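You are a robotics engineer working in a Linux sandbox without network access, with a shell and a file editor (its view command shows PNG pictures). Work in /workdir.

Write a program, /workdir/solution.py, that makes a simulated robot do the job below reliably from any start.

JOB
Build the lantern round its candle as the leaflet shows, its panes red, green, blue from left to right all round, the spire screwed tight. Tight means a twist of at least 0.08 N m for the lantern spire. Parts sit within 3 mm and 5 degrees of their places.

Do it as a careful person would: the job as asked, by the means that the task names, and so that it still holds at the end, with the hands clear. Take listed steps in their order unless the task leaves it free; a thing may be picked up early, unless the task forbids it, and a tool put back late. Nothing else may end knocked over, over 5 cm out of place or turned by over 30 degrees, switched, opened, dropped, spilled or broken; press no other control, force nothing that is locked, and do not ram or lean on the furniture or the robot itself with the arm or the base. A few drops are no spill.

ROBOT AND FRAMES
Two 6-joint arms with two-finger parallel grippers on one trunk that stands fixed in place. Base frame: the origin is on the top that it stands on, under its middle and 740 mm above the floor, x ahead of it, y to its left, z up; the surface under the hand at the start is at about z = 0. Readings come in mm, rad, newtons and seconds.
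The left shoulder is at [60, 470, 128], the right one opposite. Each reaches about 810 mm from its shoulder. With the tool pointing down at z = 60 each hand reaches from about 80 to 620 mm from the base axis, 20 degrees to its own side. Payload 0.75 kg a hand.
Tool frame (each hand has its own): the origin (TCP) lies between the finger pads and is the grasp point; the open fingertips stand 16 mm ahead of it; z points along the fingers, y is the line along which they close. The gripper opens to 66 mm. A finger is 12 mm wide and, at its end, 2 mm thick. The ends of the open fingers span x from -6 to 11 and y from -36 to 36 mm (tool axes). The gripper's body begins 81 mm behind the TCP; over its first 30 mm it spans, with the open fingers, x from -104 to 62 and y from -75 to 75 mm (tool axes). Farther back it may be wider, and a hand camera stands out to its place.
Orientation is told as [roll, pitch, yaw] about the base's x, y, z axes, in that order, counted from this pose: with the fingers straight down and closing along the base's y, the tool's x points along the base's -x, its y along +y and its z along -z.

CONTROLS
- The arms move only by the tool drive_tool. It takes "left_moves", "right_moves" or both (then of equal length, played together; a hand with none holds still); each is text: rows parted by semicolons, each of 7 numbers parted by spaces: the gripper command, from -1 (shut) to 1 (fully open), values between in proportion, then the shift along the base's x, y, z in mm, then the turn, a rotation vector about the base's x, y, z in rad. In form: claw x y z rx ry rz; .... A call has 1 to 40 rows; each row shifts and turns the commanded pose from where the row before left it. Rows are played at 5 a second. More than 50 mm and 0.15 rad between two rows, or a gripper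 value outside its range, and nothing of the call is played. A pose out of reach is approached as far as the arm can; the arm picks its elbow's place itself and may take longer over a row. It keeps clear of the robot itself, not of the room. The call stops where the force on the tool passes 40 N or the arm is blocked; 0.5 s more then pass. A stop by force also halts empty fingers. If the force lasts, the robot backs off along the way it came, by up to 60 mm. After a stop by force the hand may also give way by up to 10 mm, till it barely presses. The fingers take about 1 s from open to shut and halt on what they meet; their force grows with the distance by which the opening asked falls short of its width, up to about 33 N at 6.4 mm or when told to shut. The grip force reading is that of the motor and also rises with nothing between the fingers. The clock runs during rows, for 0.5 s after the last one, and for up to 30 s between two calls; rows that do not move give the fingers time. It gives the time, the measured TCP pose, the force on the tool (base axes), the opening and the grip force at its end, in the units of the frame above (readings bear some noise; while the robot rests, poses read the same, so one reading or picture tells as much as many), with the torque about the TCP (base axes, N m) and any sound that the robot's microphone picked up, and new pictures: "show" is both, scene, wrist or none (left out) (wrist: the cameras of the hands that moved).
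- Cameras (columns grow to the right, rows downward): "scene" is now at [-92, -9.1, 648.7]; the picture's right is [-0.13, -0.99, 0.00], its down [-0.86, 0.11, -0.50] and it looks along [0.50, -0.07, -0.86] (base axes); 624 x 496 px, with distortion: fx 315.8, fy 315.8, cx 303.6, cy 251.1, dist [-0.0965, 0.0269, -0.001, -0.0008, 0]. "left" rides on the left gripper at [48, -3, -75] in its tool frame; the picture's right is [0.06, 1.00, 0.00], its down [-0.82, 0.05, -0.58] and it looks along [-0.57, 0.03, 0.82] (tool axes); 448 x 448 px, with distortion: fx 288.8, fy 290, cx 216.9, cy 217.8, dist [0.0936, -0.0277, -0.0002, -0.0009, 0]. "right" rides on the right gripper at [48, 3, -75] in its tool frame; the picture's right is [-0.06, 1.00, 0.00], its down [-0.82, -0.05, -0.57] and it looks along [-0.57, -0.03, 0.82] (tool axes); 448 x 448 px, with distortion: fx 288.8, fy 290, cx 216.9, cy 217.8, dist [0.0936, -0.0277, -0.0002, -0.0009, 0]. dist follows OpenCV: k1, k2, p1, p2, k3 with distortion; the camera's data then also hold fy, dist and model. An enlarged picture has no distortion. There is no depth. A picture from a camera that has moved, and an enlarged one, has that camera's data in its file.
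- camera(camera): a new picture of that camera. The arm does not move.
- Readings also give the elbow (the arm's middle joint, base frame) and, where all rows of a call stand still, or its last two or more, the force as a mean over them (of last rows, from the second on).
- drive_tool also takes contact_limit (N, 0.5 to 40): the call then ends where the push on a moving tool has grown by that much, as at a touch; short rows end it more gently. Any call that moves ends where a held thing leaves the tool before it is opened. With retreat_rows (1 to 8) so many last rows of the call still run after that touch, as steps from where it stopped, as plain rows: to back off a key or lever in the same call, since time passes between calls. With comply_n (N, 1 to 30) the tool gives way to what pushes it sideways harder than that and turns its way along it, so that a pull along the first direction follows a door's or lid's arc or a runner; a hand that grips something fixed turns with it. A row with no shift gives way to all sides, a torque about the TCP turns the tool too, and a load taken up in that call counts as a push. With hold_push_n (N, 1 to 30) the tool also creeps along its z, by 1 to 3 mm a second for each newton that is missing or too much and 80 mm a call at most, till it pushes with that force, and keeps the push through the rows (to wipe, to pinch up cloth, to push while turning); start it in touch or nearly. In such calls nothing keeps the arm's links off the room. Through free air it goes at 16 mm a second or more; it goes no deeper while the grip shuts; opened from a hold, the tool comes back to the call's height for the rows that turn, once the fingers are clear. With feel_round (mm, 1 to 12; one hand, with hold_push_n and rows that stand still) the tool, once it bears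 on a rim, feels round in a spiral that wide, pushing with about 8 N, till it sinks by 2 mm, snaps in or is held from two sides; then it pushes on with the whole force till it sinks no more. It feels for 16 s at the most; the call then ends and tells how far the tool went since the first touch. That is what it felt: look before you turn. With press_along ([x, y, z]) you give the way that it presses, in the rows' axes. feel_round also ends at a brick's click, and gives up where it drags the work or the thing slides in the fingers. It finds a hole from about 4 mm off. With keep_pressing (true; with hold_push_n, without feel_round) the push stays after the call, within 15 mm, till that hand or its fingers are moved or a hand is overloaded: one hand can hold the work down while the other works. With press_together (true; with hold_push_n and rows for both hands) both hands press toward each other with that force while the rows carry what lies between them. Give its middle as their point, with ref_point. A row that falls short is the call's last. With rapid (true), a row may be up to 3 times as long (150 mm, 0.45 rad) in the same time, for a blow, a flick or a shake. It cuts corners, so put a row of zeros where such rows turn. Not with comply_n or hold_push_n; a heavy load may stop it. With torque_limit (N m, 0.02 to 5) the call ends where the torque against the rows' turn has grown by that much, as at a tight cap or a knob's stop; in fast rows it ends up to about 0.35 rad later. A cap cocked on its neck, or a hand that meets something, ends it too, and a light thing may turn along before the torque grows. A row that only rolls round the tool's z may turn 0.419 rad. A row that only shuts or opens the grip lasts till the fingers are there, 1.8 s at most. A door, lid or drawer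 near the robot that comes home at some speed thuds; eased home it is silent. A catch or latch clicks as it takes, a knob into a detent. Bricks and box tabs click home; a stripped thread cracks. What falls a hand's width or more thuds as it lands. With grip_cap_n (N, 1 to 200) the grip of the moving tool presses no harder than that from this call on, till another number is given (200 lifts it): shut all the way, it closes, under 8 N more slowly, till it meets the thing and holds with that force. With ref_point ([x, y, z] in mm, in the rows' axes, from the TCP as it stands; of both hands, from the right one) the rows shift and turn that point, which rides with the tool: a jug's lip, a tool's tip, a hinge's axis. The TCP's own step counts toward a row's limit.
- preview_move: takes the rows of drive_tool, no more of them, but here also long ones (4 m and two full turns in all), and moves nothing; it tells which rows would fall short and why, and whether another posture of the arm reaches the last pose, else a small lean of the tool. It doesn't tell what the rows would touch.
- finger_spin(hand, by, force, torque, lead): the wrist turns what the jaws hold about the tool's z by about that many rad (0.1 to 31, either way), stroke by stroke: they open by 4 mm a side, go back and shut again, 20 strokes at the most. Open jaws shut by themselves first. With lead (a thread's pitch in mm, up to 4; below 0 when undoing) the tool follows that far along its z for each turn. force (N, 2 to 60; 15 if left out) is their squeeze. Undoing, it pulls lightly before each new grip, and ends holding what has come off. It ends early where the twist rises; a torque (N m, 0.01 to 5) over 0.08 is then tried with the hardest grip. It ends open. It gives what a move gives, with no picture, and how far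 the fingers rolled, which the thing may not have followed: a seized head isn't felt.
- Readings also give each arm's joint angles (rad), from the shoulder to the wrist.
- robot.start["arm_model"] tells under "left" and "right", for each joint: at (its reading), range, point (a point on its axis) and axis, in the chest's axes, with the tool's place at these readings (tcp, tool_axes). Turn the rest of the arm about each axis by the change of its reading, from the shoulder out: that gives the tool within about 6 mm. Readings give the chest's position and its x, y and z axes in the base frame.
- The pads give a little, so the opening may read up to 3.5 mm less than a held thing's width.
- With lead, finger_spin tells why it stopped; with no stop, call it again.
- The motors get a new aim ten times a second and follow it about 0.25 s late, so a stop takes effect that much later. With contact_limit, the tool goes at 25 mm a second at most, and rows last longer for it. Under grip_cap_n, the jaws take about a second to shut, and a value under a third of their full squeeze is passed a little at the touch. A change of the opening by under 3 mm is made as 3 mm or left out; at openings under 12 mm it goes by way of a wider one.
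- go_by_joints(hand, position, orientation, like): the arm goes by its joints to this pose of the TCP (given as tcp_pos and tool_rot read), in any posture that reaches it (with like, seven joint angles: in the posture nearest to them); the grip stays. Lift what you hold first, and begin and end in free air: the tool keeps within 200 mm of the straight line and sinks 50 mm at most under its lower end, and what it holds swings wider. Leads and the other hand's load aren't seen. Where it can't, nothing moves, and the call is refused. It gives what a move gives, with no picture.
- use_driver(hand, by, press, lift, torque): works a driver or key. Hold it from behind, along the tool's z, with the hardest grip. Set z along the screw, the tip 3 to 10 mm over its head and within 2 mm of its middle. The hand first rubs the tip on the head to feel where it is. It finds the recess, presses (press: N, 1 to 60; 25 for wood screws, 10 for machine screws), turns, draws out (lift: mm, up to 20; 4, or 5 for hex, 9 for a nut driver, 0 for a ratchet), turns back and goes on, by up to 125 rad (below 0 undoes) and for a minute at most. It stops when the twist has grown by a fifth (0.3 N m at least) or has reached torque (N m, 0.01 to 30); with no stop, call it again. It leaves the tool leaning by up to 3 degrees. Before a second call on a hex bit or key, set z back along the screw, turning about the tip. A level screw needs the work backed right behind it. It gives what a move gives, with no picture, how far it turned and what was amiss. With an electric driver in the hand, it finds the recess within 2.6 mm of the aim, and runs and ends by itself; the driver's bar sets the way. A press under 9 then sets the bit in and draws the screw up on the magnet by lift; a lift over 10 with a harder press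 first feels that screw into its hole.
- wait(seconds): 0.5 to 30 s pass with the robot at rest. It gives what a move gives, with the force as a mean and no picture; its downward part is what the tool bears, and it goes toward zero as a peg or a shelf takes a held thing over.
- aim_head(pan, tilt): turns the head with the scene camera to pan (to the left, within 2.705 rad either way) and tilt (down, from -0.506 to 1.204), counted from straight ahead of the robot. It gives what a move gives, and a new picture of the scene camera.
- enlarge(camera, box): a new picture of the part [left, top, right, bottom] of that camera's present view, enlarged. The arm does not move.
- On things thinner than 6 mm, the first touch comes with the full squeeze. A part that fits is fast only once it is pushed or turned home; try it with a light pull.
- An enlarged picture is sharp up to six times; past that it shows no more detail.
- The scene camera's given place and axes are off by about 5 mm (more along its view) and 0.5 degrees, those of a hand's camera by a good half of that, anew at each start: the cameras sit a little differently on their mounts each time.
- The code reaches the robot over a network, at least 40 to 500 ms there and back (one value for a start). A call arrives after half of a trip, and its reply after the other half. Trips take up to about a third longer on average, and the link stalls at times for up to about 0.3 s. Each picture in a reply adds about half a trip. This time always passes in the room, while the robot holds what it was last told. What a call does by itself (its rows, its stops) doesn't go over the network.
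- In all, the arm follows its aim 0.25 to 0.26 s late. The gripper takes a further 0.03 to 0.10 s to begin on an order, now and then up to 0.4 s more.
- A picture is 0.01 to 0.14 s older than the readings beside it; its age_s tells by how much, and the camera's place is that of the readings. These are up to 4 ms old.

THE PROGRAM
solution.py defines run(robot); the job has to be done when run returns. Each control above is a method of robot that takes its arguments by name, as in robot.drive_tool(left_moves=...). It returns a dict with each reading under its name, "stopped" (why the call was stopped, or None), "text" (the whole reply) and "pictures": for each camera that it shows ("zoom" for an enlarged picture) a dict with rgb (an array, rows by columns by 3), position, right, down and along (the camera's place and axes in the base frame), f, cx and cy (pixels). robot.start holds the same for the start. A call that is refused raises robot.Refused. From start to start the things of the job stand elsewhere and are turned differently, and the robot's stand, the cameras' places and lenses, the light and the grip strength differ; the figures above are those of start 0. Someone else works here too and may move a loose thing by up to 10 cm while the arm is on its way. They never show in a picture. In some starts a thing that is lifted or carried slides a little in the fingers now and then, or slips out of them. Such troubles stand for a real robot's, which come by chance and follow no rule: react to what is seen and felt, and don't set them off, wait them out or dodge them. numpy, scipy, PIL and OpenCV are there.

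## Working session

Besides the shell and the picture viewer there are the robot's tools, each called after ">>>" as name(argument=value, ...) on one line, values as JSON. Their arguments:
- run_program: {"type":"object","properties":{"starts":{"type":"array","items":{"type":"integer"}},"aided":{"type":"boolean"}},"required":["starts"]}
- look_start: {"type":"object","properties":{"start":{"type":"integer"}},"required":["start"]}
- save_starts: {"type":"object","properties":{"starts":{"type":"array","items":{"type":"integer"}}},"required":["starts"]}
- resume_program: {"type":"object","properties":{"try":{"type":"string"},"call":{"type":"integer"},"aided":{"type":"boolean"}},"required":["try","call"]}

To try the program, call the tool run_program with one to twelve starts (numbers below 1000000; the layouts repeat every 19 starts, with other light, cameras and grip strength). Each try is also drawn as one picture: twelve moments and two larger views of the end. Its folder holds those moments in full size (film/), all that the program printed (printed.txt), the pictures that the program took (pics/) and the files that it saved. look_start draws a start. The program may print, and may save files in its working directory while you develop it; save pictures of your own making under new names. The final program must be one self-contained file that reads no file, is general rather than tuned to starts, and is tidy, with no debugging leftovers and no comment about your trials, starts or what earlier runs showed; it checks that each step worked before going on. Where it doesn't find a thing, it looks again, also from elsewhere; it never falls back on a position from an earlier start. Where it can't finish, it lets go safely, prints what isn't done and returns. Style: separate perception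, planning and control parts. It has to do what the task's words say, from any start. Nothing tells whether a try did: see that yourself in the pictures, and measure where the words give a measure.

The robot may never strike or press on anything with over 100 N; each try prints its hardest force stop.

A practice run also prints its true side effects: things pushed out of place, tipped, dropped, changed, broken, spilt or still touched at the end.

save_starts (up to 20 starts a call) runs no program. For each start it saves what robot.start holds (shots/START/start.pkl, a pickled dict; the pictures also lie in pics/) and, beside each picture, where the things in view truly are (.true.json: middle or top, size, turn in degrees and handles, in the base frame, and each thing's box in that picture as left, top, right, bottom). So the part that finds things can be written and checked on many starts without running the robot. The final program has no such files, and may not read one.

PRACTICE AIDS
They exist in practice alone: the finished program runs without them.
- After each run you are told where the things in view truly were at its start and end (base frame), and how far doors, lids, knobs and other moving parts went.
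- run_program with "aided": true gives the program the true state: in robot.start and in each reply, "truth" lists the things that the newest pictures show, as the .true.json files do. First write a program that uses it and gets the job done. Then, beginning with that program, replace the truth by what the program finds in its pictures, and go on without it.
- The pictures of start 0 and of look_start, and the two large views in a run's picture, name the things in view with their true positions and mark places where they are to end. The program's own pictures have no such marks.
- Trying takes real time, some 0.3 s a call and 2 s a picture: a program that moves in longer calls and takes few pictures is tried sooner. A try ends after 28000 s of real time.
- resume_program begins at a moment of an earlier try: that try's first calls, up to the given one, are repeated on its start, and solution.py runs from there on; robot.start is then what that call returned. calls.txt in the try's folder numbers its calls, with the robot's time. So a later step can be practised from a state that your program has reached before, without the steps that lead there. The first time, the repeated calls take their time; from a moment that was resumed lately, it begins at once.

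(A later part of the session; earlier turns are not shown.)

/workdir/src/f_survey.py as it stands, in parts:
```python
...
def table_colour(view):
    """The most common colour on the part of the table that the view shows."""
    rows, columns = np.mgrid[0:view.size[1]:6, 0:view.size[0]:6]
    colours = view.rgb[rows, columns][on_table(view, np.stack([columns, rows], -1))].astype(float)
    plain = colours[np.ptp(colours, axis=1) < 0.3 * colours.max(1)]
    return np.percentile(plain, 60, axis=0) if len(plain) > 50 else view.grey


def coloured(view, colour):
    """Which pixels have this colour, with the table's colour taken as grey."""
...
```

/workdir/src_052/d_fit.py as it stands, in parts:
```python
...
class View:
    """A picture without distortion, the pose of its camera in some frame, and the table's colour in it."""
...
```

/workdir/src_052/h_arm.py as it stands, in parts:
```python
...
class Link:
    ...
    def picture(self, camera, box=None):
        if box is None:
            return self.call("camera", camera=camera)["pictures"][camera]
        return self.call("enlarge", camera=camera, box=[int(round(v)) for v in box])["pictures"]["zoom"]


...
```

```bash
cd /workdir; cat src/e_world.py src/m_job.py
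```

```text
from c_parts import *
from d_fit import *
# =============================================================================
# Perception: what is known about the things on the table
# =============================================================================

PANE_COLOURS = ("red", "green", "blue")
ROUND = 12
SURE, CERTAIN = 0.55, 0.74
SWAY = np.array([1, 1, 1, 50, 50, 50])
TABLE = np.array([[-110, -585], [640, 585]])
NEAR_BY = spread((10, 10, 1.5), (0.015, 0.015, 0.2))


class Trouble(Exception):
    """A step did not work."""


class Thing:
    """Its pose is kept relative to what carries it: a rack, the foot, a hand or nothing.

    slide is how far it may slide down between the fingers while it is carried.
    """

    def __init__(self, name, shape, symmetry, colour, slide=24.0):
        self.name, self.shape, self.symmetry, self.colour = name, shape, symmetry, colour
        self.slide = slide
        self.holder = self.local = None
        self.misses = []

    @property
    def known(self):
        return self.local is not None and getattr(self.holder, "known", True)

    @property
    def pose(self):
        return self.local if self.holder is None else self.holder.pose @ self.local

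    @property
    def centre(self):
        """The middle of its axis, in its own frame."""
        return EZ * self.shape.bounds[:, 2].mean()

    @property
    def middle(self):
        return apply(self.pose, self.centre)

    @property
    def lying(self):
        return lean(self.pose) > 45 * DEG

    def resting(self, yaw, tipped=0.0):
        """Its pose on the table when it is tipped by that angle towards yaw."""
        turned = turn(EZ, yaw)
        if tipped:
            turned = turned @ turn(EY, tipped) @ turn(EZ, np.pi / 2 if self.name == "pane" else 0.0)
        return shift(z=-apply(turned, self.shape.corners)[:, 2].min()) @ turned

    def settled(self, where):
        """The pose of rest on the table that is nearest to the given one."""
        if lean(where) < 20 * DEG:
            where = upright(where[:3, 3], heading(where[:3, 0]))
        return shift(z=-apply(where, self.shape.corners)[:, 2].min()) @ where

    def put(self, where, holder=None):
        self.holder, self.local = holder, where if holder is None else inverse(holder.pose) @ where

    def forget(self):
        """Notes that it is not where it was thought to be."""
        if self.known:
            self.misses.append(self.middle)
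        self.holder = self.local = None

    def likes(self, where):
        """The poses in which the thing looks the same as in the given one."""
        return [where @ turn(EZ, angle) for angle in np.arange(self.symmetry) * 2 * np.pi / self.symmetry]


class World:
    def __init__(self):
        self.foot = Thing("foot", FOOT, 6, "warm")
        self.candle = Thing("candle", CANDLE, ROUND, "white")
        self.posts = [Thing("post", POST, 3, "warm", slide=42.0) for _ in range(6)]
        self.panes = [Thing("pane", PANE, 2, colour) for colour in 2 * PANE_COLOURS]
        self.roof = Thing("roof", ROOF, 6, "warm")
        self.spire = Thing("spire", SPIRE, ROUND, "warm")
        self.post_rack = Thing("post rack", POST_RACK, 2, "warm")
        self.pane_rack = Thing("pane rack", PANE_RACK, 2, "warm")
        self.leaflet = Thing("leaflet", LEAFLET, 1, "white")
        self.things = [self.leaflet, self.pane_rack, self.foot, self.post_rack, self.roof, self.spire, self.candle,
                       *self.posts, *self.panes]
        for part, place in zip(self.posts + self.panes, RACK_PLACES["post"] + RACK_PLACES["pane"]):
            part.holder, part.local = self.rack_of(part), place

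    def known(self, without=()):
        return [thing for thing in self.things if thing.known and thing not in without]

    def ground(self, thing):
        """What the thing may have come to rest on. Only parts that are carried can fall on something."""
        bases = [self.foot, self.post_rack, self.pane_rack]
        return Ground([base for base in bases if base.known and thing.misses and thing not in [*bases, self.leaflet]])

    def load_of(self, holder):
        return [thing for thing in self.things if thing.holder is holder and thing.local is not None]

    def rack_of(self, part):
        return {"post": self.post_rack, "pane": self.pane_rack}.get(part.name)

    def free(self, base, places):
        """Those places in a rack or the foot in which nothing stands."""
        return [place for place in places
                if all(np.linalg.norm((place - part.local)[:3, 3]) > 10 for part in self.load_of(base))]

    def homes(self, part):
        """The things that have places made for the part, each with those that are free."""
        homes = [(self.foot, FOOT_PLACES.get(part.name, [])), (self.rack_of(part), RACK_PLACES.get(part.name, []))]
        return [(base, self.free(base, places)) for base, places in homes if self.free(base, places)]

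    def firm_load(self, base):
        """All that stands in a thing, except the roof, which has play."""
        return [thing for thing in self.load_of(base) if thing is not self.roof]

    def assembly(self, base):
        """The shape of a thing together with what stands in it."""
        load = self.firm_load(base)
        if not load:
            return base.shape
        shape = Shape()
        shape.include(base.shape, np.eye(4))
        for thing in load:
            shape.include(thing.shape, thing.local, 0.3)
        return shape

    def screens(self, thing):
        """What may hide the thing and its load."""
        return [(STAND, np.eye(4), 3.0)] + [(other.shape, other.pose, 0.0 if other is thing.holder else 1.0)
                                            for other in self.known([thing, *self.firm_load(thing)])]


class Ground:
    """The heights of the table and of the low things on it, on which a fallen part may rest."""

    CELL = 2.0
    TIPS = [np.eye(3)] + [rotation(polar(2 * DEG, angle)) for angle in np.arange(8) * np.pi / 4]

    def __init__(self, bases):
        self.heights = np.zeros(self.cells(TABLE[1])[::-1] + 1, np.float32)
        solids = [apply(base.pose, solid[-1]) for base in bases for solid in base.shape.solids]
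        for corners in sorted(solids, key=lambda corners: corners[:, 2].max()):
            cv2.fillConvexPoly(self.heights, cv2.convexHull(self.cells(corners)), corners[:, 2].max())

    def cells(self, points):
        return np.round((np.clip(points[..., :2], *TABLE) - TABLE[0]) / self.CELL).astype(np.int32)

    def under(self, points):
        cells = self.cells(points)
        return self.heights[cells[..., 1], cells[..., 0]]

    def bears(self, thing, where):
        return self.under(apply(where, thing.shape.skin)).any()

    def settle(self, thing, where):
        """The pose that the thing tips into from the given one while its middle sinks straight down."""
        middle, axes = apply(where, thing.centre), where[:3, :3]
        for _ in range(16):
            tried = np.array(self.TIPS) @ axes
            skins = (thing.shape.skin - thing.centre) @ tried.transpose(0, 2, 1)
            heights = (self.under(skins + middle) - skins[..., 2]).max(1)
            best = np.argmin(heights - 0.1 * np.eye(len(tried))[0])
            middle[2], axes = heights[best], tried[best]
            if best == 0:
                break
        return pose(middle, axes) @ pose(-thing.centre)


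def best_fit(view, shape, guesses, reach, prior, screens):
    """The best fit of a resting thing that lies within reach mm of one of the guesses."""
    grain = np.clip(np.ptp(shape.bounds, axis=0)[:3 if lean(guesses[0]) > 45 * DEG else 2].max() / 100, 0.5, 3.0)
    guesses = best_guesses(view, shape, guesses, reach, screens, grain, count=min(4, 1 + len(guesses) // 3))
    fits = [fit([view], shape, guess, prior, 2 * grain + 0.08 * reach, screens) for guess in guesses]
    best = max(fits, key=lambda found: found.support)
    return fit([view], shape, best.pose, prior, 1.5 * grain, screens, anchor=guesses[fits.index(best)])


def variants(thing, where, turned):
    """The pose, turned by up to that many degrees either way; a post's grooves may face anywhere."""
    axis = pose(apply(where, thing.centre))
    yaws = np.arange(-(turned // 5), turned // 5 + 1) * 5 if lean(where) > 45 * DEG or thing.symmetry in (2, 6) else [0]
    rolls = np.arange(-60, 60, 12) if thing.name == "post" and turned else [0]
    return [axis @ turn(EZ, yaw * DEG) @ inverse(axis) @ where @ turn(EZ, roll * DEG) for yaw in yaws for roll in rolls]


def find_near(view, world, thing, screens, reach, turned):
    """The best fit of a resting thing that may be off by reach mm and turned by that many degrees."""
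    guesses = variants(thing, thing.pose, turned)
    return best_fit(view, world.assembly(thing), guesses, reach, NEAR_BY, world.screens(thing) + screens)


def find_in_hand(view, part, arm, screens, stray):
    """The best fit of a held part, which may have slid along the pads or turned between them.

    The range of the search grows with stray, which is 1 for a small slide.
    """
    tool, screens = arm.pose, [arm.fingers(), *screens]
    pad = tool @ pose(PAD)
    prior = spread((3, 1.0, 4), (0.015, 0.08, 0.015 if part.name == "pane" else 0.1), tool[:3, :3])
    rolls = (0, -15, 15) if part.name in ("post", "roof") and stray > 1 else (0,)
    pivoted = [pad @ turn(EY, angle * DEG) @ inverse(pad) @ part.pose @ turn(EZ, roll * DEG)
               for angle in np.arange(-15 * stray, 15 * stray + 1, 1.5) for roll in rolls]
    slides = np.array([(x, 0, z) for x in np.arange(-6 - 3 * stray, 7 + 3 * stray, 1.5)
                       for z in np.arange(-9 - 3 * stray, part.slide + 4 * stray, 1.5)]) @ tool[:3, :3].T
    guesses = [part.pose, *best_shifts(view, part.shape, pivoted, slides, screens, 8 * stray)]
    fits = [fit([view], part.shape, guess, prior, 1.5, screens) for guess in guesses]
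    best = max(fits, key=lambda found: found.support - 0.002 * np.linalg.norm(difference(found.pose, part.pose) * SWAY))
    return fit([view], part.shape, best.pose, prior, 1.0, screens)
from l_skills import *
# =============================================================================
# The job
# =============================================================================

HEAD_VIEWS = [(0.0, 1.0), (0.5, 1.1), (-0.5, 1.1)]
HAND_VIEWS = np.array([(330, -60, 0), (330, 60, 0), (400, 280, 0), (400, -300, 0), (100, 160, 0), (100, -160, 0)])
THREAD_PITCH, TIGHT, TIGHTENING = 1.0, 0.1, 0.18
STROKE_START, STROKE, STROKE_OPENING = -1.5, 3.0, 40.0
TRIES = 10


class Job(Skills):
    def __init__(self, robot):
        super().__init__(robot)
        self.site = None
        self.tight = False

    def steps(self):
        """The leaflet's steps in their order. A step that is done already does nothing."""
        yield "find the parts", self.survey
        yield "bring the foot within reach of both hands", self.prepare_site
        yield "set the candle in its cup", self.fit_candle
        for k in range(6):
            yield f"set post {k + 1} in its socket", lambda count=k + 1: self.fit_post(count)
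        for k in range(6):
            yield f"slide in pane {k + 1} ({PANE_COLOURS[k % 3]})", lambda index=k: self.fit_pane(index)
        yield "put the roof on", self.fit_roof
        yield "screw the spire tight", self.fit_spire
        yield "centre the roof", self.centre_roof

    def run(self):
        """Works through the steps; after a trouble it clears up and goes through them again."""
        steps = list(self.steps())
        troubles, trouble, reached = np.zeros(len(steps), int), None, 0
        while reached < len(steps) and troubles[reached] < TRIES:
            try:
                if trouble:
                    self.recover(trouble, troubles[reached])
                for k, (name, step) in enumerate(steps):
                    if k >= reached: log("==", name)  # dev
                    step()
                    if k >= reached: checkpoint(self, str(k))  # dev
                    reached = max(reached, k + 1)
            except (Trouble, ArithmeticError, LookupError, ValueError) as error:
                print(f"Trouble: {error}.")
                log("TROUBLE", error); log_error(error)  # dev
                trouble = error
                troubles[reached] += 1
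        self.finish()
        left = [name for name, _ in steps[reached:]]
        print("Not done: " + "; ".join(left) if left else "The lantern is built.")

    def finish(self):
        """Sets down what is still held and takes the hands away."""
        for arm in self.arms:
            for action in (self.empty, self.withdraw, self.park):
                try:
                    action(arm)
                except Trouble as error:
                    print(f"Trouble: {error}.")

    def recover(self, trouble, count):
        """Frees the hands from among the things. A hold that has failed several times is given up."""
        if isinstance(trouble, Lost):
            trouble.thing.forget()
        for arm in self.arms:
            for part in self.world.load_of(arm):
                if not self.holds(arm, part):
                    part.forget()
            if not self.world.load_of(arm):
                arm.open_to(max(arm.width + 8, 20), grip_cap_n=200)
            self.withdraw(arm)
        for arm in self.arms:
            if count % 3 == 2 and self.world.foot.known:
                self.empty(arm)

    def empty(self, arm):
        for part in self.world.load_of(arm):
            self.stand(part, arm)

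    # ---- finding things

    def survey(self):
        """Finds each thing whose place is not known."""
        for thing in self.world.things:
            if not thing.known:
                if not (self.find_at_home(thing) or self.find_on_table(thing)):
                    raise Lost(thing)
                log("found", thing.name, thing.middle, lean(thing.pose) / DEG, getattr(thing.holder, "name", ""))  # dev
                if thing is self.world.pane_rack and not thing.misses:
                    sort_panes(self.head.look(apply(thing.pose, self.world.assembly(thing).corners), 10), self.world)

    def find_at_home(self, part):
        """Looks with a hand into the rack and the foot, if the part was lost near them."""
        for base, places in self.world.homes(part):
            if part.misses and np.linalg.norm((part.misses[-1] - base.middle)[:2]) < 160:
                arm = self.nearest(base.middle)
                self.ready(arm)
                for tilt, roll in ((35, 0), (10, 90)):
                    self.look_from(arm, base.middle + 40 * EZ, tilt, roll)
                    self.observe(arm, base, 20, 10)
                    view = arm.look(np.vstack([apply(base.pose @ place, part.shape.corners) for place in places]), 25)
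                    where = search_places(view, self.world, part, base, places, [arm.fingers()])
                    if where is not None:
                        part.put(where, base)
                        return True
        return False

    def find_on_table(self, thing):
        """Searches from one view after the other till one leaves no doubt; else the best of them counts."""
        enough = SURE if thing is self.world.pane_rack else CERTAIN
        best = SURE, None
        for look, fingers in self.views(thing):
            best = max(best, search(look, self.world, thing, fingers), key=itemgetter(0))
            if best[0] > enough:
                break
        if best[1] is not None:
            thing.put(best[1])
        return thing.known

    def views(self, thing):
        """Turns the head this way and that; then takes the hands' cameras to where they see behind things."""
        for arm in self.arms:
            self.park(arm)
        for angles in HEAD_VIEWS:
            self.head.aim(*angles)
            yield self.head.look, []
        if self.world.leaflet.known and self.world.foot.known:
            for target in [*(miss * (1, 1, 0) for miss in thing.misses[-1:]), *HAND_VIEWS]:
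                arm = self.nearest(target)
                self.ready(arm)
                arm.open_to(FULL_OPENING)
                tool = plan_view(self.planner(arm), target, 330, least_gap=45)
                if tool is not None:
                    self.go(arm, tool)
                    yield arm.look, [arm.fingers()]

    # ---- moving loose parts

    def lay_out(self, part, receiver, seats, depth, keep_out):
        """Lays a lying part so that the receiving arm can take it at a slant, or at least brings it into the open."""
        near = self.nearest(part.middle)
        self.ready(near)
        self.look_from(near, part.middle, 0)
        self.spot(near, part)
        for arm in (near, self.other(near)):
            self.ready(arm)
            spots = plan_spots(self.world, part, [(arm, 520), (receiver, 520)], keep_out)
            suitable = plan_lying_places(self.planner(receiver, [part]), part, spots, seats, depth)
            for places in (suitable, lying_places(part, spots), lying_places(part, spots, level=False)):
                if plan_grasp(self.planner(arm, [part]), part, places, 0.0, carrying_grips(part)) is not None:
                    log("lay out", arm.side, len(places), spots)  # dev
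                    self.take(arm, part, places, grips=lambda: carrying_grips(part))
                    self.lift(arm, part)
                    return self.put_down(arm, part, places)
        for arm in (near, self.other(near)):
            self.ready(arm)
            tools = plan_push(self.world, self.planner(arm, [part]), part)
            if tools is not None:
                self.push(arm, part, tools)
                return self.survey()
        raise Trouble(f"neither hand can get at the {part.name}")

    def stand(self, part, receiver, keep_out=()):
        """Stands a part where the receiving arm can take it: in its rack, or else on a free spot."""
        world, rack = self.world, self.world.rack_of(part)
        arm = part.holder if part.holder in self.arms else self.nearest((rack or part).middle)
        depth = depth_in(part, rack) if rack else 0.0
        grips = lambda: slanted_grips(part) if part.lying else None
        for last_round in (False, False, False, True):
            self.ready(arm)
            if rack:
                free = sorted(world.free(rack, RACK_PLACES[part.name]),
                              key=lambda place: np.linalg.norm(apply(rack.pose, place[:3, 3]) - receiver.chain.shoulder))
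                turns = np.arange(0, 360, 180 if part.name == "pane" else 30) * DEG
                seats = [place @ turn(EZ, angle) for place in free[:3 if arm is receiver else 1] for angle in turns]
                places = [rack.pose @ seat for seat in seats]
            else:
                reaches = [(arm, 590 if part.lying else 500), (receiver, 490)]
                places = standing_places(part, plan_spots(world, part, reaches, keep_out))
            if part.holder is arm or last_round or not part.lying:
                break
            if plan_grasp(self.planner(arm, [part]), part, places, depth, grips()) is not None:
                break
            self.lay_out(part, arm, places, depth, keep_out)
        if part.holder is not arm:
            self.take(arm, part, places, depth, grips)
            self.lift(arm, part)
        if rack:
            self.insert(arm, part, rack, seats)
        else:
            self.put_down(arm, part, places)

    def can_fit(self, arm, part, base, seats):
        places = [base.pose @ seat for seat in seats]
        return plan_grasp(self.planner(arm, [part]), part, places, depth_in(part, base)) is not None

    def fetch(self, arm, part, base, seats):
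        """Gets the part into this hand, held so as to suit one of the seats."""
        if part.holder is arm:
            return
        self.empty(arm)
        self.ready(arm)
        if part.holder in self.arms or part.lying or not self.can_fit(arm, part, base, seats):
            self.stand(part, arm)
            self.ready(arm)
        self.take(arm, part, [base.pose @ seat for seat in seats], depth_in(part, base))
        self.lift(arm, part)

    def fit(self, arm, part, base, seat):
        self.fetch(arm, part, base, part.likes(seat))
        self.insert(arm, part, base, part.likes(seat))

    # ---- the steps

    def prepare_site(self):
        world, foot = self.world, self.world.foot
        if self.site is not None and np.linalg.norm((foot.middle - self.site)[:2]) < 30:
            return
        if any(post.holder is foot for post in world.posts):
            return
        for _ in range(5):
            way, angle = plan_slide(world, *self.arms, [world.candle, world.spire])
            log("site", way.ravel(), angle / DEG)  # dev
            self.clear_way(way)
            if np.linalg.norm(way[-1] - way[0]) < 15 and abs(angle) < 14 * DEG:
                break
            arm = self.nearest(*np.c_[way[:2], (0, 0)])
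            self.ready(arm)
            self.slide_foot(arm, upright((*way[1], 0), heading(foot.pose[:3, 0]) + angle))
        self.site = foot.middle

    def clear_way(self, way):
        """Sets aside the loose parts that lie in the foot's way or would lie too near the lantern."""
        world, site = self.world, np.r_[way[-1], 0]
        for part in (world.candle, world.spire):
            in_way = any(way_gap(part.middle[None], start, end) < 115 for start, end in zip(way, way[1:]))
            too_near = part is world.spire and np.linalg.norm((part.middle - site)[:2]) < 135
            if part.holder is not world.foot and (part.holder or in_way or too_near):
                self.stand(part, self.nearest(site if part is world.spire else part.middle), [building_room(way)])

    def fit_candle(self):
        candle, foot = self.world.candle, self.world.foot
        if candle.holder is not foot:
            self.fit(candle.holder or self.nearest(candle.middle), candle, foot, CUP)

    def fit_post(self, count):
        world, arm = self.world, self.arms[0]
        loose = [post for post in world.posts if post.holder is not world.foot]
        if len(loose) > 6 - count:
            seat = max(world.free(world.foot, SOCKETS), key=lambda seat: np.linalg.norm(apply(world.foot.pose, seat[:3, 3]) - arm.chain.shoulder))
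            post = min(loose, key=lambda post: (post.holder is world.post_rack, np.linalg.norm(post.middle - world.foot.middle)))
            self.fit(arm, post, world.foot, seat)

    def fit_pane(self, index):
        world, arm, seat = self.world, self.arms[1], SLOTS[index]
        if world.free(world.foot, [seat]):
            panes = [pane for pane in world.panes if pane.holder is not world.foot and pane.colour == PANE_COLOURS[index % 3]]
            self.fit(arm, min(panes, key=lambda pane: (pane.holder is world.pane_rack, pane.middle[1])), world.foot, seat)

    def fit_roof(self):
        roof, foot = self.world.roof, self.world.foot
        if roof.holder is not foot:
            self.fit(self.arms[1], roof, foot, ROOF_SEAT)

    def fit_spire(self):
        spire, roof = self.world.spire, self.world.roof
        arm = self.nearest(roof.middle)
        if self.tight:
            return
        if spire.holder is not roof:
            self.fetch(arm, spire, roof, spire.likes(SPIRE_SEAT))
            seats = sorted(spire.likes(SPIRE_SEAT), key=lambda seat: abs(
                arm.joints_for(self.tool_for(spire, roof, seat, 0.0))[5] * arm.chain.roll_sense - STROKE_START))
            self.enter(arm, spire, roof, seats[:2], self.caught)
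            arm.roll(STROKE, torque_limit=TIGHT)
            spire.put(spire.pose, roof)
        for _ in range(16):
            gap = self.regrip_spire(arm)
            if gap < 0.8:
                break
            arm.open_to(0, grip_cap_n=8)
            through = arm.roll(STROKE, torque_limit=TIGHT)
            log("  stroke", gap, arm.width, arm.reading("wrist_torque"))  # dev
            if not through and gap < 2:
                self.regrip_spire(arm)
                break
        for _ in range(8):
            twist = arm.spin_tight(TIGHTENING, THREAD_PITCH)
            if self.regrip_spire(arm) < 1.2 and twist >= TIGHT:
                break
        else:
            raise Trouble("the spire does not get tight")
        self.tight = True
        arm.move(shift(z=45) @ arm.pose)

    def regrip_spire(self, arm):
        """Opens the fingers and sets them round the spire for the next stroke. Gives the gap under it."""
        spire, roof = self.world.spire, self.world.roof
        arm.open_to(STROKE_OPENING, grip_cap_n=200)
        arm.roll(STROKE_START - arm.q[5] * arm.chain.roll_sense)
        self.observe(arm, roof, 5, 5)
        self.observe(arm, spire, 5)
        place = apply(spire.pose, (0, 0, 20.5))
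        goal = pose(place, turn_between(arm.pose[:3, 2], -EZ) @ arm.pose[:3, :3])
        log("  regrip", difference(arm.pose, goal) * DD, "spire", self.offset(spire, roof, SPIRE_SEAT))  # dev
        if np.abs(difference(goal, arm.pose) * SWAY).max() > 1.8:
            arm.move(goal, fastest=6, slowest=2)
        return self.offset(spire, roof, SPIRE_SEAT)[2]

    def centre_roof(self):
        """Screwing turns and shifts the roof within its play; it is lifted by the spire and set straight."""
        world, roof, spire = self.world, self.world.roof, self.world.spire
        arm = self.nearest(roof.middle)
        for _ in range(4):
            self.look_from(arm, world.foot.middle + 90 * EZ, 50, 0)
            self.observe(arm, world.foot)
            self.observe(arm, roof, 6, 5)
            seat = min(roof.likes(ROOF_SEAT), key=lambda seat: np.linalg.norm(difference(seat, roof.local)[3:]))
            error = difference(roof.local, seat)
            log("roof error", error * DD)  # dev
            if np.linalg.norm(error[:2]) < 2.1 and abs(error[2]) < 3 and np.linalg.norm(error[3:]) < 3.6 * DEG:
                return
            grasp = plan_grasp(self.planner(arm, [spire]), spire, [spire.pose])
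            arm.claw = claw_for(opening_for(spire, grasp))
            self.go(arm, spire.pose @ backed_off(spire, grasp, 15))
            world.foot.put(self.sight(arm, roof, 6, 0) @ inverse(roof.local))
            self.close_on(arm, spire, grasp)
            roof.put(self.sight(arm, roof, 5, 0), arm)
            for height in (3.0, -0.5):
                self.lower(arm, roof, world.foot, seat, height, 2)
            arm.open_to(STROKE_OPENING)
            roof.put(roof.pose, world.foot)
            arm.move(shift(z=45) @ arm.pose)
        raise Trouble("the roof does not sit straight")
```

```bash
cd /workdir; cat src/l_skills.py; time python t47.py
```

```text
from k_grasps import *
from i_calibration import *
from devhooks import *  # dev
# =============================================================================
# Control: looking, taking and setting down
# =============================================================================

CALIBRATION_VIEWS = [(0, 0), (25, 90), (25, -90), (20, 155)]
PECK = 7.0
SHOULDER_LIFTS = {"post": 0.08, "spire": 0.07}


class Lost(Trouble):
    """A thing is not where it was thought to be."""

    def __init__(self, thing):
        super().__init__(f"the {thing.name} is not where it was")
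        self.thing = thing


class Skills:
    def __init__(self, robot):
        self.link = Link(robot)
        self.world = World()
        self.head = Head(self.link)
        self.arms = [Arm(self.link, side) for side in ("left", "right")]
        self.calibrated = []

    def other(self, arm):
        return self.arms[arm is self.arms[0]]

    def nearest(self, *points):
        return min(self.arms, key=lambda arm: np.linalg.norm(np.array(points) - arm.chain.shoulder, axis=1).max())

    def planner(self, arm, ignore=(), slack=0.0):
        return Planner(self.world, arm, self.other(arm), ignore, slack)

    def go(self, arm, tool):
        if tool is None:
            raise Trouble(f"the {arm.side} arm has no posture for this")
        arm.swing(self.planner(arm).route(arm.joints_for(tool)))

    def park(self, arm):
        """Draws the arm in and turns it out of the way."""
        tool = pose(arm.chain.shoulder + (200, 0, 170), FINGERS_DOWN)
        if np.linalg.norm(arm.pose[:3, 3] - tool[:3, 3]) < 40:
            return
        if self.world.leaflet.known:
            self.go(arm, tool)
        else:
            parked = arm.joints_for(tool)
            arm.swing([np.r_[arm.q[0], parked[1:]], parked])

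    def withdraw(self, arm):
        """Draws the hand and its load straight up, out from among the things."""
        planner, rise = self.planner(arm), 0.0
        for height in np.arange(0.0, 160.0, 15.0):
            strain, q = planner.posture(shift(z=height) @ arm.pose)
            if strain < np.inf:
                rise = height
                if planner.gap(q, hand_boxes(arm.width), planner.load) > 5:
                    break
        if rise:
            self.hoist(arm, rise)

    def ready(self, arm):
        """Clears the other arm away and makes sure that this one is calibrated."""
        self.park(self.other(arm))
        if arm not in self.calibrated:
            self.calibrate(arm)
            self.calibrated.append(arm)

    def calibrate(self, arm):
        """Finds the errors of the joint readings and of the camera's place from several views of the foot."""
        foot, shots, certainty = self.world.foot, [], SURE
        surveyed = foot.pose
        arm.open_to(FULL_OPENING)
        for tilt, roll in CALIBRATION_VIEWS:
            self.go(arm, plan_view(self.planner(arm), foot.middle, 260, tilt, roll, least_gap=45))
            if not shots:
                arm.grey = table_colour(arm.look())
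                log("  grey", arm.grey)  # dev
            if certainty < 0.9:
                close = arm.look(apply(arm.pose, gripper_shape(arm.width).points), 10)
                close.place(CAMERA_MOUNTS[arm.side])
                mount, support = camera_mount(close, arm.width)
                if support > certainty:
                    arm.mount, certainty = mount, support
            shots.append((arm.q, arm.look()))
            sightings = sight_foot(arm, self.world, shots, 45 / len(shots) ** 0.7)
            supports = [support for _, _, support in sightings]
            log("  calibration", np.array(supports))  # dev
            if max(supports) < 0.4:
                break
            arm.offsets, where, misfit = joint_offsets(arm, sightings, surveyed)
            foot.put(where)
        if min(supports) < SURE or misfit > 2.5:
            arm.offsets = np.zeros(6)
            raise Lost(foot)
        log("calibrated", arm.side, arm.offsets * 1000, "misfit", misfit)  # dev

    def sight(self, arm, thing, reach, turned):
        """Looks at a thing from where the hand is and gives its pose."""
        shape = self.world.assembly(thing)
        view = arm.look(apply(thing.pose, shape.corners), reach)
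        found = find_near(view, self.world, thing, [arm.fingers()], reach, turned)
        show(view, shape, found, thing.name, thing.pose)  # dev
        if found.support < SURE:
            raise Lost(thing)
        return found.pose

    def observe(self, arm, thing, reach=12.0, turned=0):
        thing.put(self.sight(arm, thing, reach, turned), thing.holder)

    def spot(self, arm, part):
        """Looks at a part that is to be taken. A pane stands edge-on to the hand, so its rack is looked at."""
        if part.holder is self.world.pane_rack:
            return self.observe(arm, part.holder, 20, 5)
        where = self.sight(arm, part, 20, 10)
        if part.holder is not None:
            part.holder.put(pose((where - part.pose)[:3, 3] * (1, 1, 0)) @ part.holder.pose)
        part.put(where, part.holder)

    def look_from(self, arm, target, tilt, roll=None, distance=270):
        self.go(arm, plan_view(self.planner(arm), target, distance, tilt, roll))

    def take(self, arm, part, seats, depth=0.0, grips=None):
        """Grips the part in a way that suits one of the seats. Once it is seen from close by, less room will do."""
        for looks in range(5):
            plans = (plan_grasp(self.planner(arm, [part], slack), part, seats, depth, grips and grips())
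                     for slack in ((0.0, 2.5) if looks else (0.0,)))
            grasp = next((plan for plan in plans if plan is not None), None)
            if grasp is None:
                if not looks:
                    self.look_from(arm, part.middle, 0)
                    self.spot(arm, part)
                raise Trouble(f"the {arm.side} arm has no grasp for the {part.name}")
            hover = part.pose @ backed_off(part, grasp, STANDOFF)
            if looks and np.abs(difference(hover, arm.pose) * (1, 1, 1, 30, 30, 30)).max() < 14:
                break
            arm.claw = claw_for(opening_for(part, grasp))
            self.go(arm, hover)
            self.spot(arm, part)
        self.close_on(arm, part, grasp)
        part.put(arm.pose @ inverse(grasp), arm)
        self.check_hold(arm, part)

    def close_on(self, arm, part, grasp):
        near = part.pose @ backed_off(part, grasp, 10)
        arm.arrive(np.vstack([arm.line(near, slowest=6), arm.line(part.pose @ grasp, fastest=15, start=near)]))
        log("at", part.name, difference(arm.pose, part.pose @ grasp) * DD, "tilt", 180 - lean(arm.pose) / DEG)  # dev
        arm.open_to(0)
        log("width", arm.width)  # dev

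    def holds(self, arm, part):
        return abs(arm.width - grip_width(part, inverse(part.local))) < 3.5 and arm.width > 0.8

    def check_hold(self, arm, part):
        if not self.holds(arm, part):
            raise Lost(part)

    def check_grip(self, arm, part):
        """Looks at the held part and notes how it lies in the fingers."""
        self.check_hold(arm, part)
        for stray in (1, 3):
            view = arm.look(apply(part.pose, part.shape.corners), 14 * stray)
            found = find_in_hand(view, part, arm, self.world.screens(part), stray)
            show(view, part.shape, found, "held " + part.name, part.pose)  # dev
            if found.support > CERTAIN:
                break
        if found.support < SURE:
            raise Trouble(f"the {part.name} cannot be made out in the hand")
        part.put(found.pose, arm)
        if part.name == "pane":
            self.check_colour(view, part, [arm.fingers()])

    def check_colour(self, view, pane, screens):
        """A pane that shows another colour than it should was mistaken for one that is still in the rack."""
        shares = dict(zip(PANE_COLOURS, colour_shares(view, pane, pane.pose, screens, PANE_COLOURS)))
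        log("  colour", pane.colour, np.array(list(shares.values())))  # dev
        for other in self.world.load_of(self.world.pane_rack):
            if shares[other.colour] > 0.5 and shares[pane.colour] < 0.1:
                pane.colour, other.colour = other.colour, pane.colour
                raise Trouble(f"the pane in the hand is {pane.colour}")

    def lift(self, arm, part):
        arm.move(shift(z=lift_for(part)) @ arm.pose, fastest=12, slowest=4)
        self.check_hold(arm, part)

    def let_go(self, arm, part, holder=None):
        """Opens the fingers and draws them back from the part."""
        grasp = inverse(part.local)
        part.put(part.pose, holder)
        arm.open_to(opening_for(part, grasp) - 4)
        arm.move(part.pose @ backed_off(part, grasp, HOVER), fastest=20, slowest=5)

    def slide_foot(self, arm, site):
        foot = self.world.foot
        self.take(arm, foot, [site], grips=lambda: pushing_grips(foot, site))
        goal = site @ inverse(foot.local)
        start = shift(z=7) @ arm.pose
        goal[2, 3] = start[2, 3]
        arm.follow(np.vstack([arm.line(start), arm.line(goal, fastest=10, start=start)]), free=False)
        log("dragged", difference(arm.pose, goal) * DD, arm.reading("force"), arm.width)  # dev
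        self.let_go(arm, foot)
        foot.put(foot.settled(foot.pose))
        self.observe(arm, foot, 15, 25)

    def push(self, arm, part, tools):
        """Pushes a part over the table with shut fingers. Where it ends is not known."""
        hover, start, end = tools
        arm.claw = claw_for(0)
        self.go(arm, hover)
        arm.follow(arm.line(start, fastest=10), free=False)
        arm.follow(arm.line(end, fastest=5), free=False)
        log("pushed", difference(arm.pose, end) * DD, arm.reading("force"))  # dev
        part.forget()
        self.hoist(arm, 45)

    def put_down(self, arm, part, places):
        """Sets the held part on the table in one of these poses."""
        k = plan_seat(self.planner(arm), part, places, 0.0)
        if k is None:
            raise Trouble(f"the {part.name} cannot be put down as it is held")
        self.go(arm, shift(z=HOVER + part.slide) @ places[k] @ inverse(part.local))
        self.check_grip(arm, part)
        sunk = apply(places[k], part.shape.corners)[:, 2].min() + 1.0
        arm.follow(arm.line(shift(z=-sunk) @ places[k] @ inverse(part.local), part.local[:3, 3], 6, 2), free=False)
        log("  down", difference(part.pose, places[k]) * DD, arm.reading("force"))  # dev
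        self.let_go(arm, part)
        part.put(part.settled(part.pose))
        self.observe(arm, part, 12, 10)

    def align(self, arm, part, base, seats):
        """Holds the part over the seat that suits the hold, low enough to see both, and looks. Gives that seat."""
        depth = depth_in(part, base)
        k = plan_seat(self.planner(arm), part, [base.pose @ seat for seat in seats], depth)
        if k is None:
            raise Trouble(f"the {part.name} cannot be set in as it is held")
        over = arm.joints_for(self.tool_for(part, base, seats[k], depth + HOVER))
        arm.swing(self.planner(arm).route(over - (0, SHOULDER_LIFTS.get(part.name, 0.055), 0, 0, 0, 0)))
        self.check_grip(arm, part)
        mouth = apply(inverse(arm.pose) @ base.pose @ seats[k], depth * EZ)
        if mouth[0] > 0.9 * arm.mount[0, 3]:
            arm.move(self.tool_for(part, base, seats[k], depth + HOVER), fastest=12)
        if part.name != "roof":
            self.observe(arm, base)
        return seats[k]

    def tool_for(self, part, base, seat, height):
        return base.pose @ shift(z=height) @ seat @ inverse(part.local)

    def offset(self, part, base, seat):
        """Where the part's origin is, seen from its seat."""
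        return (inverse(base.pose @ seat) @ part.pose)[:3, 3]

    def lower(self, arm, part, base, seat, height, pace):
        """Lowers the held part towards that height over its seat. Gives the height that it got to."""
        arm.follow(arm.line(self.tool_for(part, base, seat, height), part.local[:3, 3], pace, 2), free=False)
        log("  lower", height, self.offset(part, base, seat), arm.reading("force"))  # dev
        return self.offset(part, base, seat)[2]

    def centre_over(self, arm, part, base, seat):
        """Steers the held part over the seat's mouth till the readings show it near enough to the middle."""
        lead = np.zeros(3)
        for k, height in enumerate((9, 7, 5, 7, 5, 4)):
            goal = self.tool_for(part, base, seat @ pose(lead), depth_in(part, base) + height)
            arm.move(goal, point=part.local[:3, 3], fastest=8, slowest=2)
            aside = self.offset(part, base, seat) * (1, 1, 0)
            log("  over", self.offset(part, base, seat))  # dev
            if np.linalg.norm(aside) < HANDLING[part.name].aim:
                return seat @ pose(aside / 2)
            lead = np.clip(lead - 0.5 * aside * (k > 0), -1.2, 1.2)
        return seat

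    def enter(self, arm, part, base, seats, entered):
        """Brings the held part into the mouth of one of the seats, as entered() tells. Gives that seat."""
        depth = depth_in(part, base)
        for _ in range(8):
            seat = self.align(arm, part, base, seats)
            self.lower(arm, part, base, self.centre_over(arm, part, base, seat), depth - PECK, 3)
            if entered(arm, part, base, seat):
                return seat
            self.hoist(arm, depth + HOVER - self.offset(part, base, seat)[2])
        raise Trouble(f"the {part.name} does not go in")

    def hoist(self, arm, height):
        arm.follow(arm.line(shift(z=height) @ arm.pose, fastest=8, slowest=2), free=False)

    def sunk_in(self, arm, part, base, seat):
        """Whether the hand got low enough, and the part did not merely slide in the fingers."""
        depth = depth_in(part, base)
        mouth = depth - PECK / 2
        if self.offset(part, base, seat)[2] > mouth:
            return False
        if depth > 2 * PECK:
            mouth -= 4.5
            if self.lower(arm, part, base, seat, depth - PECK - 5.5, 3) > mouth:
                return False
        self.check_grip(arm, part)
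        offset = self.offset(part, base, seat)
        log("  seen", offset)  # dev
        return offset[2] < mouth + 0.5 and np.linalg.norm(offset[:2]) < 3

    def caught(self, arm, part, base, seat):
        """Whether the thread has caught: the base then follows a light lift."""
        before, start = self.sight(arm, base, 5, 0), arm.q
        lifted = arm.lift_by_shoulder(2.5)
        followed = (self.sight(arm, base, 7, 0) - before)[2, 3] > 0.4 * lifted > 0.5
        log("  lifted", lifted, "followed", followed)  # dev
        if followed:
            arm.follow(np.linspace(arm.q, start, 4)[1:], free=False)
        return followed

    def insert(self, arm, part, base, seats):
        """Sets the held part into one of the seats; it slides the last of the way where the hand has no room."""
        seat = self.enter(arm, part, base, seats, self.sunk_in)
        planner, hand = self.planner(arm), hand_boxes(arm.width, opening_for(part, inverse(part.local)) - 4)
        for height in np.arange(-1.0, 0.35 * depth_in(part, base), 2.0):
            if planner.gap(arm.joints_for(self.tool_for(part, base, seat, height)), hand) > 2:
                break
        if all(self.lower(arm, part, base, seat, height - push, 8) > height + 4 for push in (0, 4)):
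            raise Trouble(f"the {part.name} sticks")
        self.let_go(arm, part, base)
        part.local = seat
        self.check_seat(arm, part)

    def check_seat(self, arm, part):
        """Looks whether a part that was let go is in its place. A pane that faces the camera shows it by its colour."""
        if part.name == "pane" and abs(part.pose[:3, 1] @ unit(apply(arm.pose, arm.mount[:3, 3]) - part.middle)) > 0.3:
            view, screens = arm.look(apply(part.pose, part.shape.corners), 4), self.world.screens(part) + [arm.fingers()]
            log("  share", colour_shares(view, part, part.pose, screens, [part.colour]))  # dev
            if colour_shares(view, part, part.pose, screens, [part.colour])[0] > 0.65:
                return
        misplaced = difference(self.sight(arm, part, 4.0, 0), part.pose)[:3]
        log("  seated", misplaced)  # dev
        if np.abs(misplaced).max() > 5:
            raise Lost(part)
   0.86 [ 199.17 -152.5    38.88] 89 search post [0.11 0.77 0.78 0.52 0.68 0.85]
300 post 0.86 [ 212.43 -206.91   35.72] lean 90 6.6s [[356.0, 279.0], [359.0, 244.0], [368.0, 213.0], [356.0, 314.0], [245.0, -318.0], [227.0, -247.0]]
   0.92 [314.62 -95.18  15.35] 12 search roof [0.74]
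302 roof 0.92 [320.02 -88.53  56.78] lean 16 1.2s [[311.0, -95.0]]
   0.82 [ 267.58 -300.72   25.35] 82 search post [0.68 0.58 0.38 0.38 0.81 0.56]
304 post 0.82 [ 242.88 -350.38   35.49] lean 88 7.3s [[109.0, 236.0], [146.0, 274.0], [266.0, 374.0], [300.0, 404.0], [230.0, -372.0], [177.0, 353.0]]
   0.31 [408.   608.04   0.89] 0 search post [0.48 0.43 0.42 0.67 0.44 0.32]
   0.39 [279.77 582.86   9.8 ] 91 search post [0.48 0.43 0.42 0.67 0.44 0.32]
   0.28 [383.04 602.09  -1.13] 0 search post [0.48 0.43 0.42 0.67 0.44 0.32]
   0.00 [277.13 587.73   8.32] 90 search post [0.48 0.43 0.42 0.67 0.44 0.32]
305 post 0.39 [279.67 638.86   8.38] lean 91 8.5s [[241.0, 606.0], [304.0, 606.0], [340.0, 606.0], [432.0, 607.0], [388.0, 606.0], [277.0, 292.0]]
   0.49 [216.55  37.39  19.42] 117 search spire [0.82 0.72 0.72 0.82 0.   0.5 ]
   0.59 [312.19  21.92  13.43] 90 search spire [0.82 0.72 0.72 0.82 0.   0.5 ]
   0.45 [221.69  49.38  25.26] 126 search spire [0.82 0.72 0.72 0.82 0.   0.5 ]
   0.46 [220.72  50.    26.12] 127 search spire [0.82 0.72 0.72 0.82 0.   0.5 ]
301 spire 0.59 [292.73  29.81  14.14] lean 90 12.6s [[172.0, 66.0], [235.0, 65.0], [269.0, 52.0], [297.0, 41.0], [266.0, -221.0], [250.0, -189.0]]
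real	0m38.699s
user	0m37.150s
sys	0m1.063s
```

```bash
cd /workdir; cat > t48.py <<'E'
from sim import *
import glob,dev
from f_survey import *
ims=[]
for s in (300,304,305):
    R_=f'/workdir/runs/058_start{s}'
    pic=dev.picture(sorted(glob.glob(R_+'/pics/*scene.png'))[-3]); v=View(pic); g=table_colour(v); v=View(pic,grey=g)
    m=np.dstack([coloured(v,'warm')*120+coloured(v,'brass')*135]*3).astype(np.uint8)
    ims.append(np.hstack([v.rgb,m])[60:400])
cv2.imwrite('view/a.png',np.vstack(ims)[...,::-1])
E
python t48.py; cat src/d_fit.py | sed -n 1,240p
```

```text
from b_shape import *
# =============================================================================
# Perception: fitting a model to the edges in pictures
# =============================================================================


LINEAR_LIGHT = ((np.arange(256) / 255) ** 2.2).astype(np.float32)
FAINT_EDGE, CLEAR_EDGE = 0.02, 0.08
USUAL_GREY = np.full(3, 115.0)


class View:
    """A picture without distortion, the pose of its camera in some frame, and the table's colour in it."""

    def __init__(self, picture, camera=None, grey=USUAL_GREY):
        rgb = np.ascontiguousarray(picture["rgb"])
        self.f, self.cx, self.cy = picture["f"], picture["cx"], picture["cy"]
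        if picture.get("dist") is not None:
            lens = np.array([[self.f, 0, self.cx], [0, picture["fy"], self.cy], [0, 0, 1]])
            plain = np.array([[self.f, 0, self.cx], [0, self.f, self.cy], [0, 0, 1]])
            maps = cv2.initUndistortRectifyMap(lens, np.asarray(picture["dist"], float), None, plain,
                                               rgb.shape[1::-1], cv2.CV_32FC1)
            rgb = cv2.remap(rgb, *maps, cv2.INTER_CUBIC, borderMode=cv2.BORDER_REPLICATE)
        self.rgb = rgb
        self.size = np.array(rgb.shape[1::-1])
        self.grey, self.gain = grey, float(USUAL_GREY.mean() / grey.mean())
        self.light = cv2.GaussianBlur(LINEAR_LIGHT[rgb], (0, 0), 0.7) * self.gain ** 2.2
        self.place(reported_camera(picture) if camera is None else camera)

    def place(self, camera):
        self.camera = camera
        self.eye = camera[:3, 3]

    def project(self, points):
        local = (np.asarray(points, float) - self.eye) @ self.camera[:3, :3]
        return local[..., :2] / np.maximum(local[..., 2:], 1.0) * self.f + (self.cx, self.cy)

    def rays(self, pixels):
        flat = (np.asarray(pixels, float) - (self.cx, self.cy)) / self.f
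        return unit(np.concatenate([flat, np.ones_like(flat[..., :1])], -1)) @ self.camera[:3, :3].T

    def at_height(self, pixels, z):
        rays = self.rays(pixels)
        return self.eye + rays * (z - self.eye[2]) / rays[..., 2:]

    def contains(self, pixels, border=3):
        return ((pixels >= border) & (pixels <= self.size - 1 - border)).all(-1)

    def sample(self, pixels):
        pixels = pixels.astype(np.float32)
        return cv2.remap(self.light, pixels[..., 0], pixels[..., 1], cv2.INTER_LINEAR,
                         borderMode=cv2.BORDER_REPLICATE)


def reported_camera(picture):
    axes = np.array([picture["right"], picture["down"], picture["along"]], float).T
    return pose(picture["position"], Rotation.from_matrix(axes).as_matrix())


def frame(lens, camera, points, border):
    """The part of a camera's picture that holds the points and a border in mm; all of it without points."""
    size = np.array(lens["rgb"].shape[1::-1])
    if points is None:
        return (0, 0, *size)
    local = apply(inverse(camera), points)
    depth = np.maximum(local[:, 2:], 20.0)
    flat = np.clip(local[:, :2] / depth, -1.2, 1.2)
    pixels = flat * (1 + lens["dist"][0] * (flat ** 2).sum(1, keepdims=True)) * lens["f"] + (lens["cx"], lens["cy"])
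    pad = border * lens["f"] / depth
    low, high = np.clip((pixels - pad).min(0), 0, size), np.clip((pixels + pad).max(0), 0, size)
    side = np.minimum(np.maximum(high - low, max(size.min() / 6, 0.6 * (high - low).max())), size)
    low = np.clip((low + high - side) / 2, 0, size - side)
    return (*low, *(low + side))


class Outline:
    """The edges of a shape that a view shows, and the steps of colour found near them."""

    def __init__(self, view, shape, where, screens=()):
        self.view = view
        eye = apply(inverse(where), view.eye)
        points, tangents, weights = shape.edges(eye)
        placed = apply(where, points)
        pixels = view.project(placed)
        along = view.project(apply(where, points + 0.1 * tangents)) - pixels
        scale = view.f / np.linalg.norm(placed - view.eye, axis=1)
        keep = view.contains(pixels) & (np.linalg.norm(along, axis=1) > 0.015 * scale)
        keep[keep] = ~shape.hides(eye, points[keep], -0.12)
        for screen, screen_pose, margin in screens:
            local = inverse(screen_pose)
            keep[keep] = ~screen.hides(apply(local, view.eye), apply(local, placed[keep]), margin)
        self.keep = keep
        self.points, self.weights = points[keep], weights[keep]
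        self.pixels, self.scale = pixels[keep], scale[keep]
        self.along = unit(along[keep])
        self.normals = self.along[:, ::-1] * (1, -1)

    def search(self, reach):
        """Keeps the clearest few steps of colour within reach pixels of each edge point."""
        reach = int(np.clip(np.ceil(reach), 2, 40))
        across = np.arange(-reach - 2, reach + 3)
        line = self.pixels[:, None] + across[None, :, None] * self.normals[:, None]
        colours = sum(self.view.sample(line + side * self.along[:, None]) for side in (-1.5, 0, 1.5)) / 3
        slope = np.linalg.norm(colours[:, 2:] - colours[:, :-2], axis=2) / 2
        before, middle, after = slope[:, :-2], slope[:, 1:-1], slope[:, 2:]
        contrast = middle / (colours[:, 2:-2].max(2) + 0.03)
        peaks = np.where((middle >= before) & (middle > after), contrast, 0)
        best = np.argsort(-peaks, axis=1)[:, :4]
        before, middle, after, peaks = (np.take_along_axis(a, best, 1) for a in (before, middle, after, peaks))
        fine = 0.5 * (before - after) / np.minimum(before - 2 * middle + after, -1e-9)
        self.offsets = best - reach + np.clip(fine, -0.5, 0.5)
        self.strength = np.clip((peaks - FAINT_EDGE) / (CLEAR_EDGE - FAINT_EDGE), 0, 1)

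    def match(self, where, tolerance):
        """Residuals in pixels, their trust (0 to 1) and their derivatives by a step of the pose."""
        view = self.view
        placed = apply(where, self.points)
        moved = ((view.project(placed) - self.pixels) * self.normals).sum(1)
        gaps = self.offsets - moved[:, None]
        trust = self.strength * np.clip(1 - (gaps / tolerance) ** 2, 0, 1) ** 2
        best = trust.argmax(1)[:, None]
        local = (placed - view.eye) @ view.camera[:3, :3]
        depthwise = -(self.normals * local[:, :2]).sum(1) / local[:, 2]
        by_shift = np.c_[self.normals, depthwise] * (view.f / local[:, 2:]) @ view.camera[:3, :3].T
        jacobian = np.c_[by_shift, np.cross(placed - where[:3, 3], by_shift)]
        return np.take_along_axis(gaps, best, 1)[:, 0], np.take_along_axis(trust, best, 1)[:, 0], jacobian


class Fit:
    """A fitted pose, with the share and the number of edge points that bear it out."""

    def __init__(self, where, support, count, information):
        self.pose, self.support, self.count, self.information = where, support, count, information


def spread(shift_mm, turn_rad, axes=np.eye(3)):
    """The information matrix of a pose with these standard deviations along and about the axes."""
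    out = np.zeros((6, 6))
    for k, sigma in ((0, shift_mm), (3, turn_rad)):
        out[k:k + 3, k:k + 3] = axes @ np.diag(np.broadcast_to(sigma, 3) ** -2.0) @ axes.T
    return out


def fit(views, shape, guess, prior, reach, screens=(), anchor=None):
    """Refines a pose whose edges lie within reach mm of those in the views."""
    where = guess
    anchor = guess if anchor is None else anchor
    result = Fit(guess, 0.0, 0, prior)
    for stage in (reach, 0.5 * reach, 0.2 * reach, 0.0):
        outlines = [o for o in (Outline(v, shape, where, screens) for v in views) if len(o.points)]
        if not outlines:
            return result
        tolerances = [max(1.5, max(stage, 0.25) * np.median(o.scale)) for o in outlines]
        for outline, tolerance in zip(outlines, tolerances):
            outline.search(tolerance)
        for _ in range(4):
            information, pull = prior.copy(), prior @ difference(anchor, where)
            information[3:, 3:] += 1e8 * shape.turned * np.outer(where[:3, 2], where[:3, 2])
            agree = total = count = 0.0
            for outline, tolerance in zip(outlines, tolerances):
                gaps, trust, jacobian = outline.match(where, tolerance)
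                weights = trust * outline.weights / (0.5 * tolerance) ** 2
                information += jacobian.T @ (jacobian * weights[:, None])
                pull += jacobian.T @ (weights * gaps)
                agree += outline.weights @ (trust > 0.15)
                total += outline.weights.sum()
                count += (trust > 0.15).sum()
            where = nudged(where, np.linalg.solve(information, pull))
        result = Fit(where, agree / total, int(count), information)
    return result


class EdgeMaps:
    """For each of twelve directions, how clearly each cell of a shrunk view lies on an edge with that normal."""

    def __init__(self, view, where, grain):
        self.shrink = max(1.0, grain * view.f / np.linalg.norm(where - view.eye))
        small = cv2.resize(view.rgb, None, fx=1 / self.shrink, fy=1 / self.shrink, interpolation=cv2.INTER_AREA)
        small = cv2.GaussianBlur(small.astype(np.float32), (0, 0), 0.6) * view.gain
        gx, gy = (cv2.Sobel(small, cv2.CV_32F, *order) / 8 for order in ((1, 0), (0, 1)))
        xx, yy, xy = (gx * gx).sum(2), (gy * gy).sum(2), (gx * gy).sum(2)
        normal = 0.5 * np.arctan2(2 * xy, xx - yy)
        clear = np.clip(np.sqrt(xx + yy) / (small.max(2) + 60) / 0.05 - 0.2, 0, 1)
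        maps = [clear * (np.cos(normal - np.float32(k * np.pi / 12)) ** 8 - 0.3) for k in range(12)]
        self.maps = np.array([cv2.GaussianBlur(m, (0, 0), 0.7) for m in maps])

    def cells(self, pixels):
        return np.round((pixels + 0.5) / self.shrink - 0.5).astype(int)

    @staticmethod
    def directions(outline):
        return np.round(np.arctan2(outline.normals[:, 1], outline.normals[:, 0]) * 12 / np.pi).astype(int) % 12


def best_guesses(view, shape, guesses, reach, screens=(), grain=1.0, count=1, normal=EZ):
    """Slides each guess by up to reach mm in a plane; gives those that meet the most edges."""
    edges = EdgeMaps(view, apply(guesses[0], shape.points.mean(0)), grain)
    steps = int(np.ceil(reach / grain))
    steps = min(steps, int(np.ceil(reach * view.f / np.linalg.norm(guesses[0][:3, 3] - view.eye) / edges.shrink)) + 1)
    maps = np.pad(edges.maps, ((0, 0), (steps + 2,) * 2, (steps + 2,) * 2))
    side = 2 * steps + 1
    ranked = []
    for guess in guesses:
        outline = Outline(view, shape, guess, screens)
        if len(outline.points) < 10:
            continue
        score = np.zeros((side, side), np.float32)
        for (column, row), k, weight in zip(edges.cells(outline.pixels) + 2, edges.directions(outline), outline.weights):
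            score += weight * maps[k, row:row + side, column:column + side]
        row, column = np.unravel_index(score.argmax(), score.shape)
        middle = apply(guess, outline.points.mean(0)) - view.eye
        ray = view.rays(view.project(view.eye + middle) + edges.shrink * np.array([column - steps, row - steps]))
        slid = pose(ray * (middle @ normal) / (ray @ normal) - middle) @ guess
        ranked.append((score.max() / (outline.weights.sum() + 10), slid))
    ranked.sort(key=lambda entry: -entry[0])
    return [where for _, where in ranked[:count]] or guesses[:1]


def best_shifts(view, shape, guesses, shifts, screens, count):
    """Of all guesses with all shifts, some that meet the most edges and are not alike."""
    edges = EdgeMaps(view, apply(guesses[0], shape.points.mean(0)), 0.6)
    maps = np.pad(edges.maps, ((0, 0), (1, 1), (1, 1)))
    ranked = []
    for guess in guesses:
        outline = Outline(view, shape, guess, screens)
        cells = edges.cells(view.project(apply(guess, outline.points) + shifts[:, None])) + 1
        cells = np.clip(cells, 0, np.array(maps.shape[:0:-1]) - 1)
        scores = maps[edges.directions(outline), cells[..., 1], cells[..., 0]] @ outline.weights
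        ranked += [(scores[k] / (outline.weights.sum() + 10), pose(shifts[k]) @ guess) for k in np.argsort(-scores)[:8]]
    chosen = []
    for _, where in sorted(ranked, key=lambda entry: -entry[0]):
        if all(np.abs(apply(where, shape.bounds) - apply(other, shape.bounds)).max() > 2.5 for other in chosen):
            chosen.append(where)
            if len(chosen) == count:
                break
    return chosen
```

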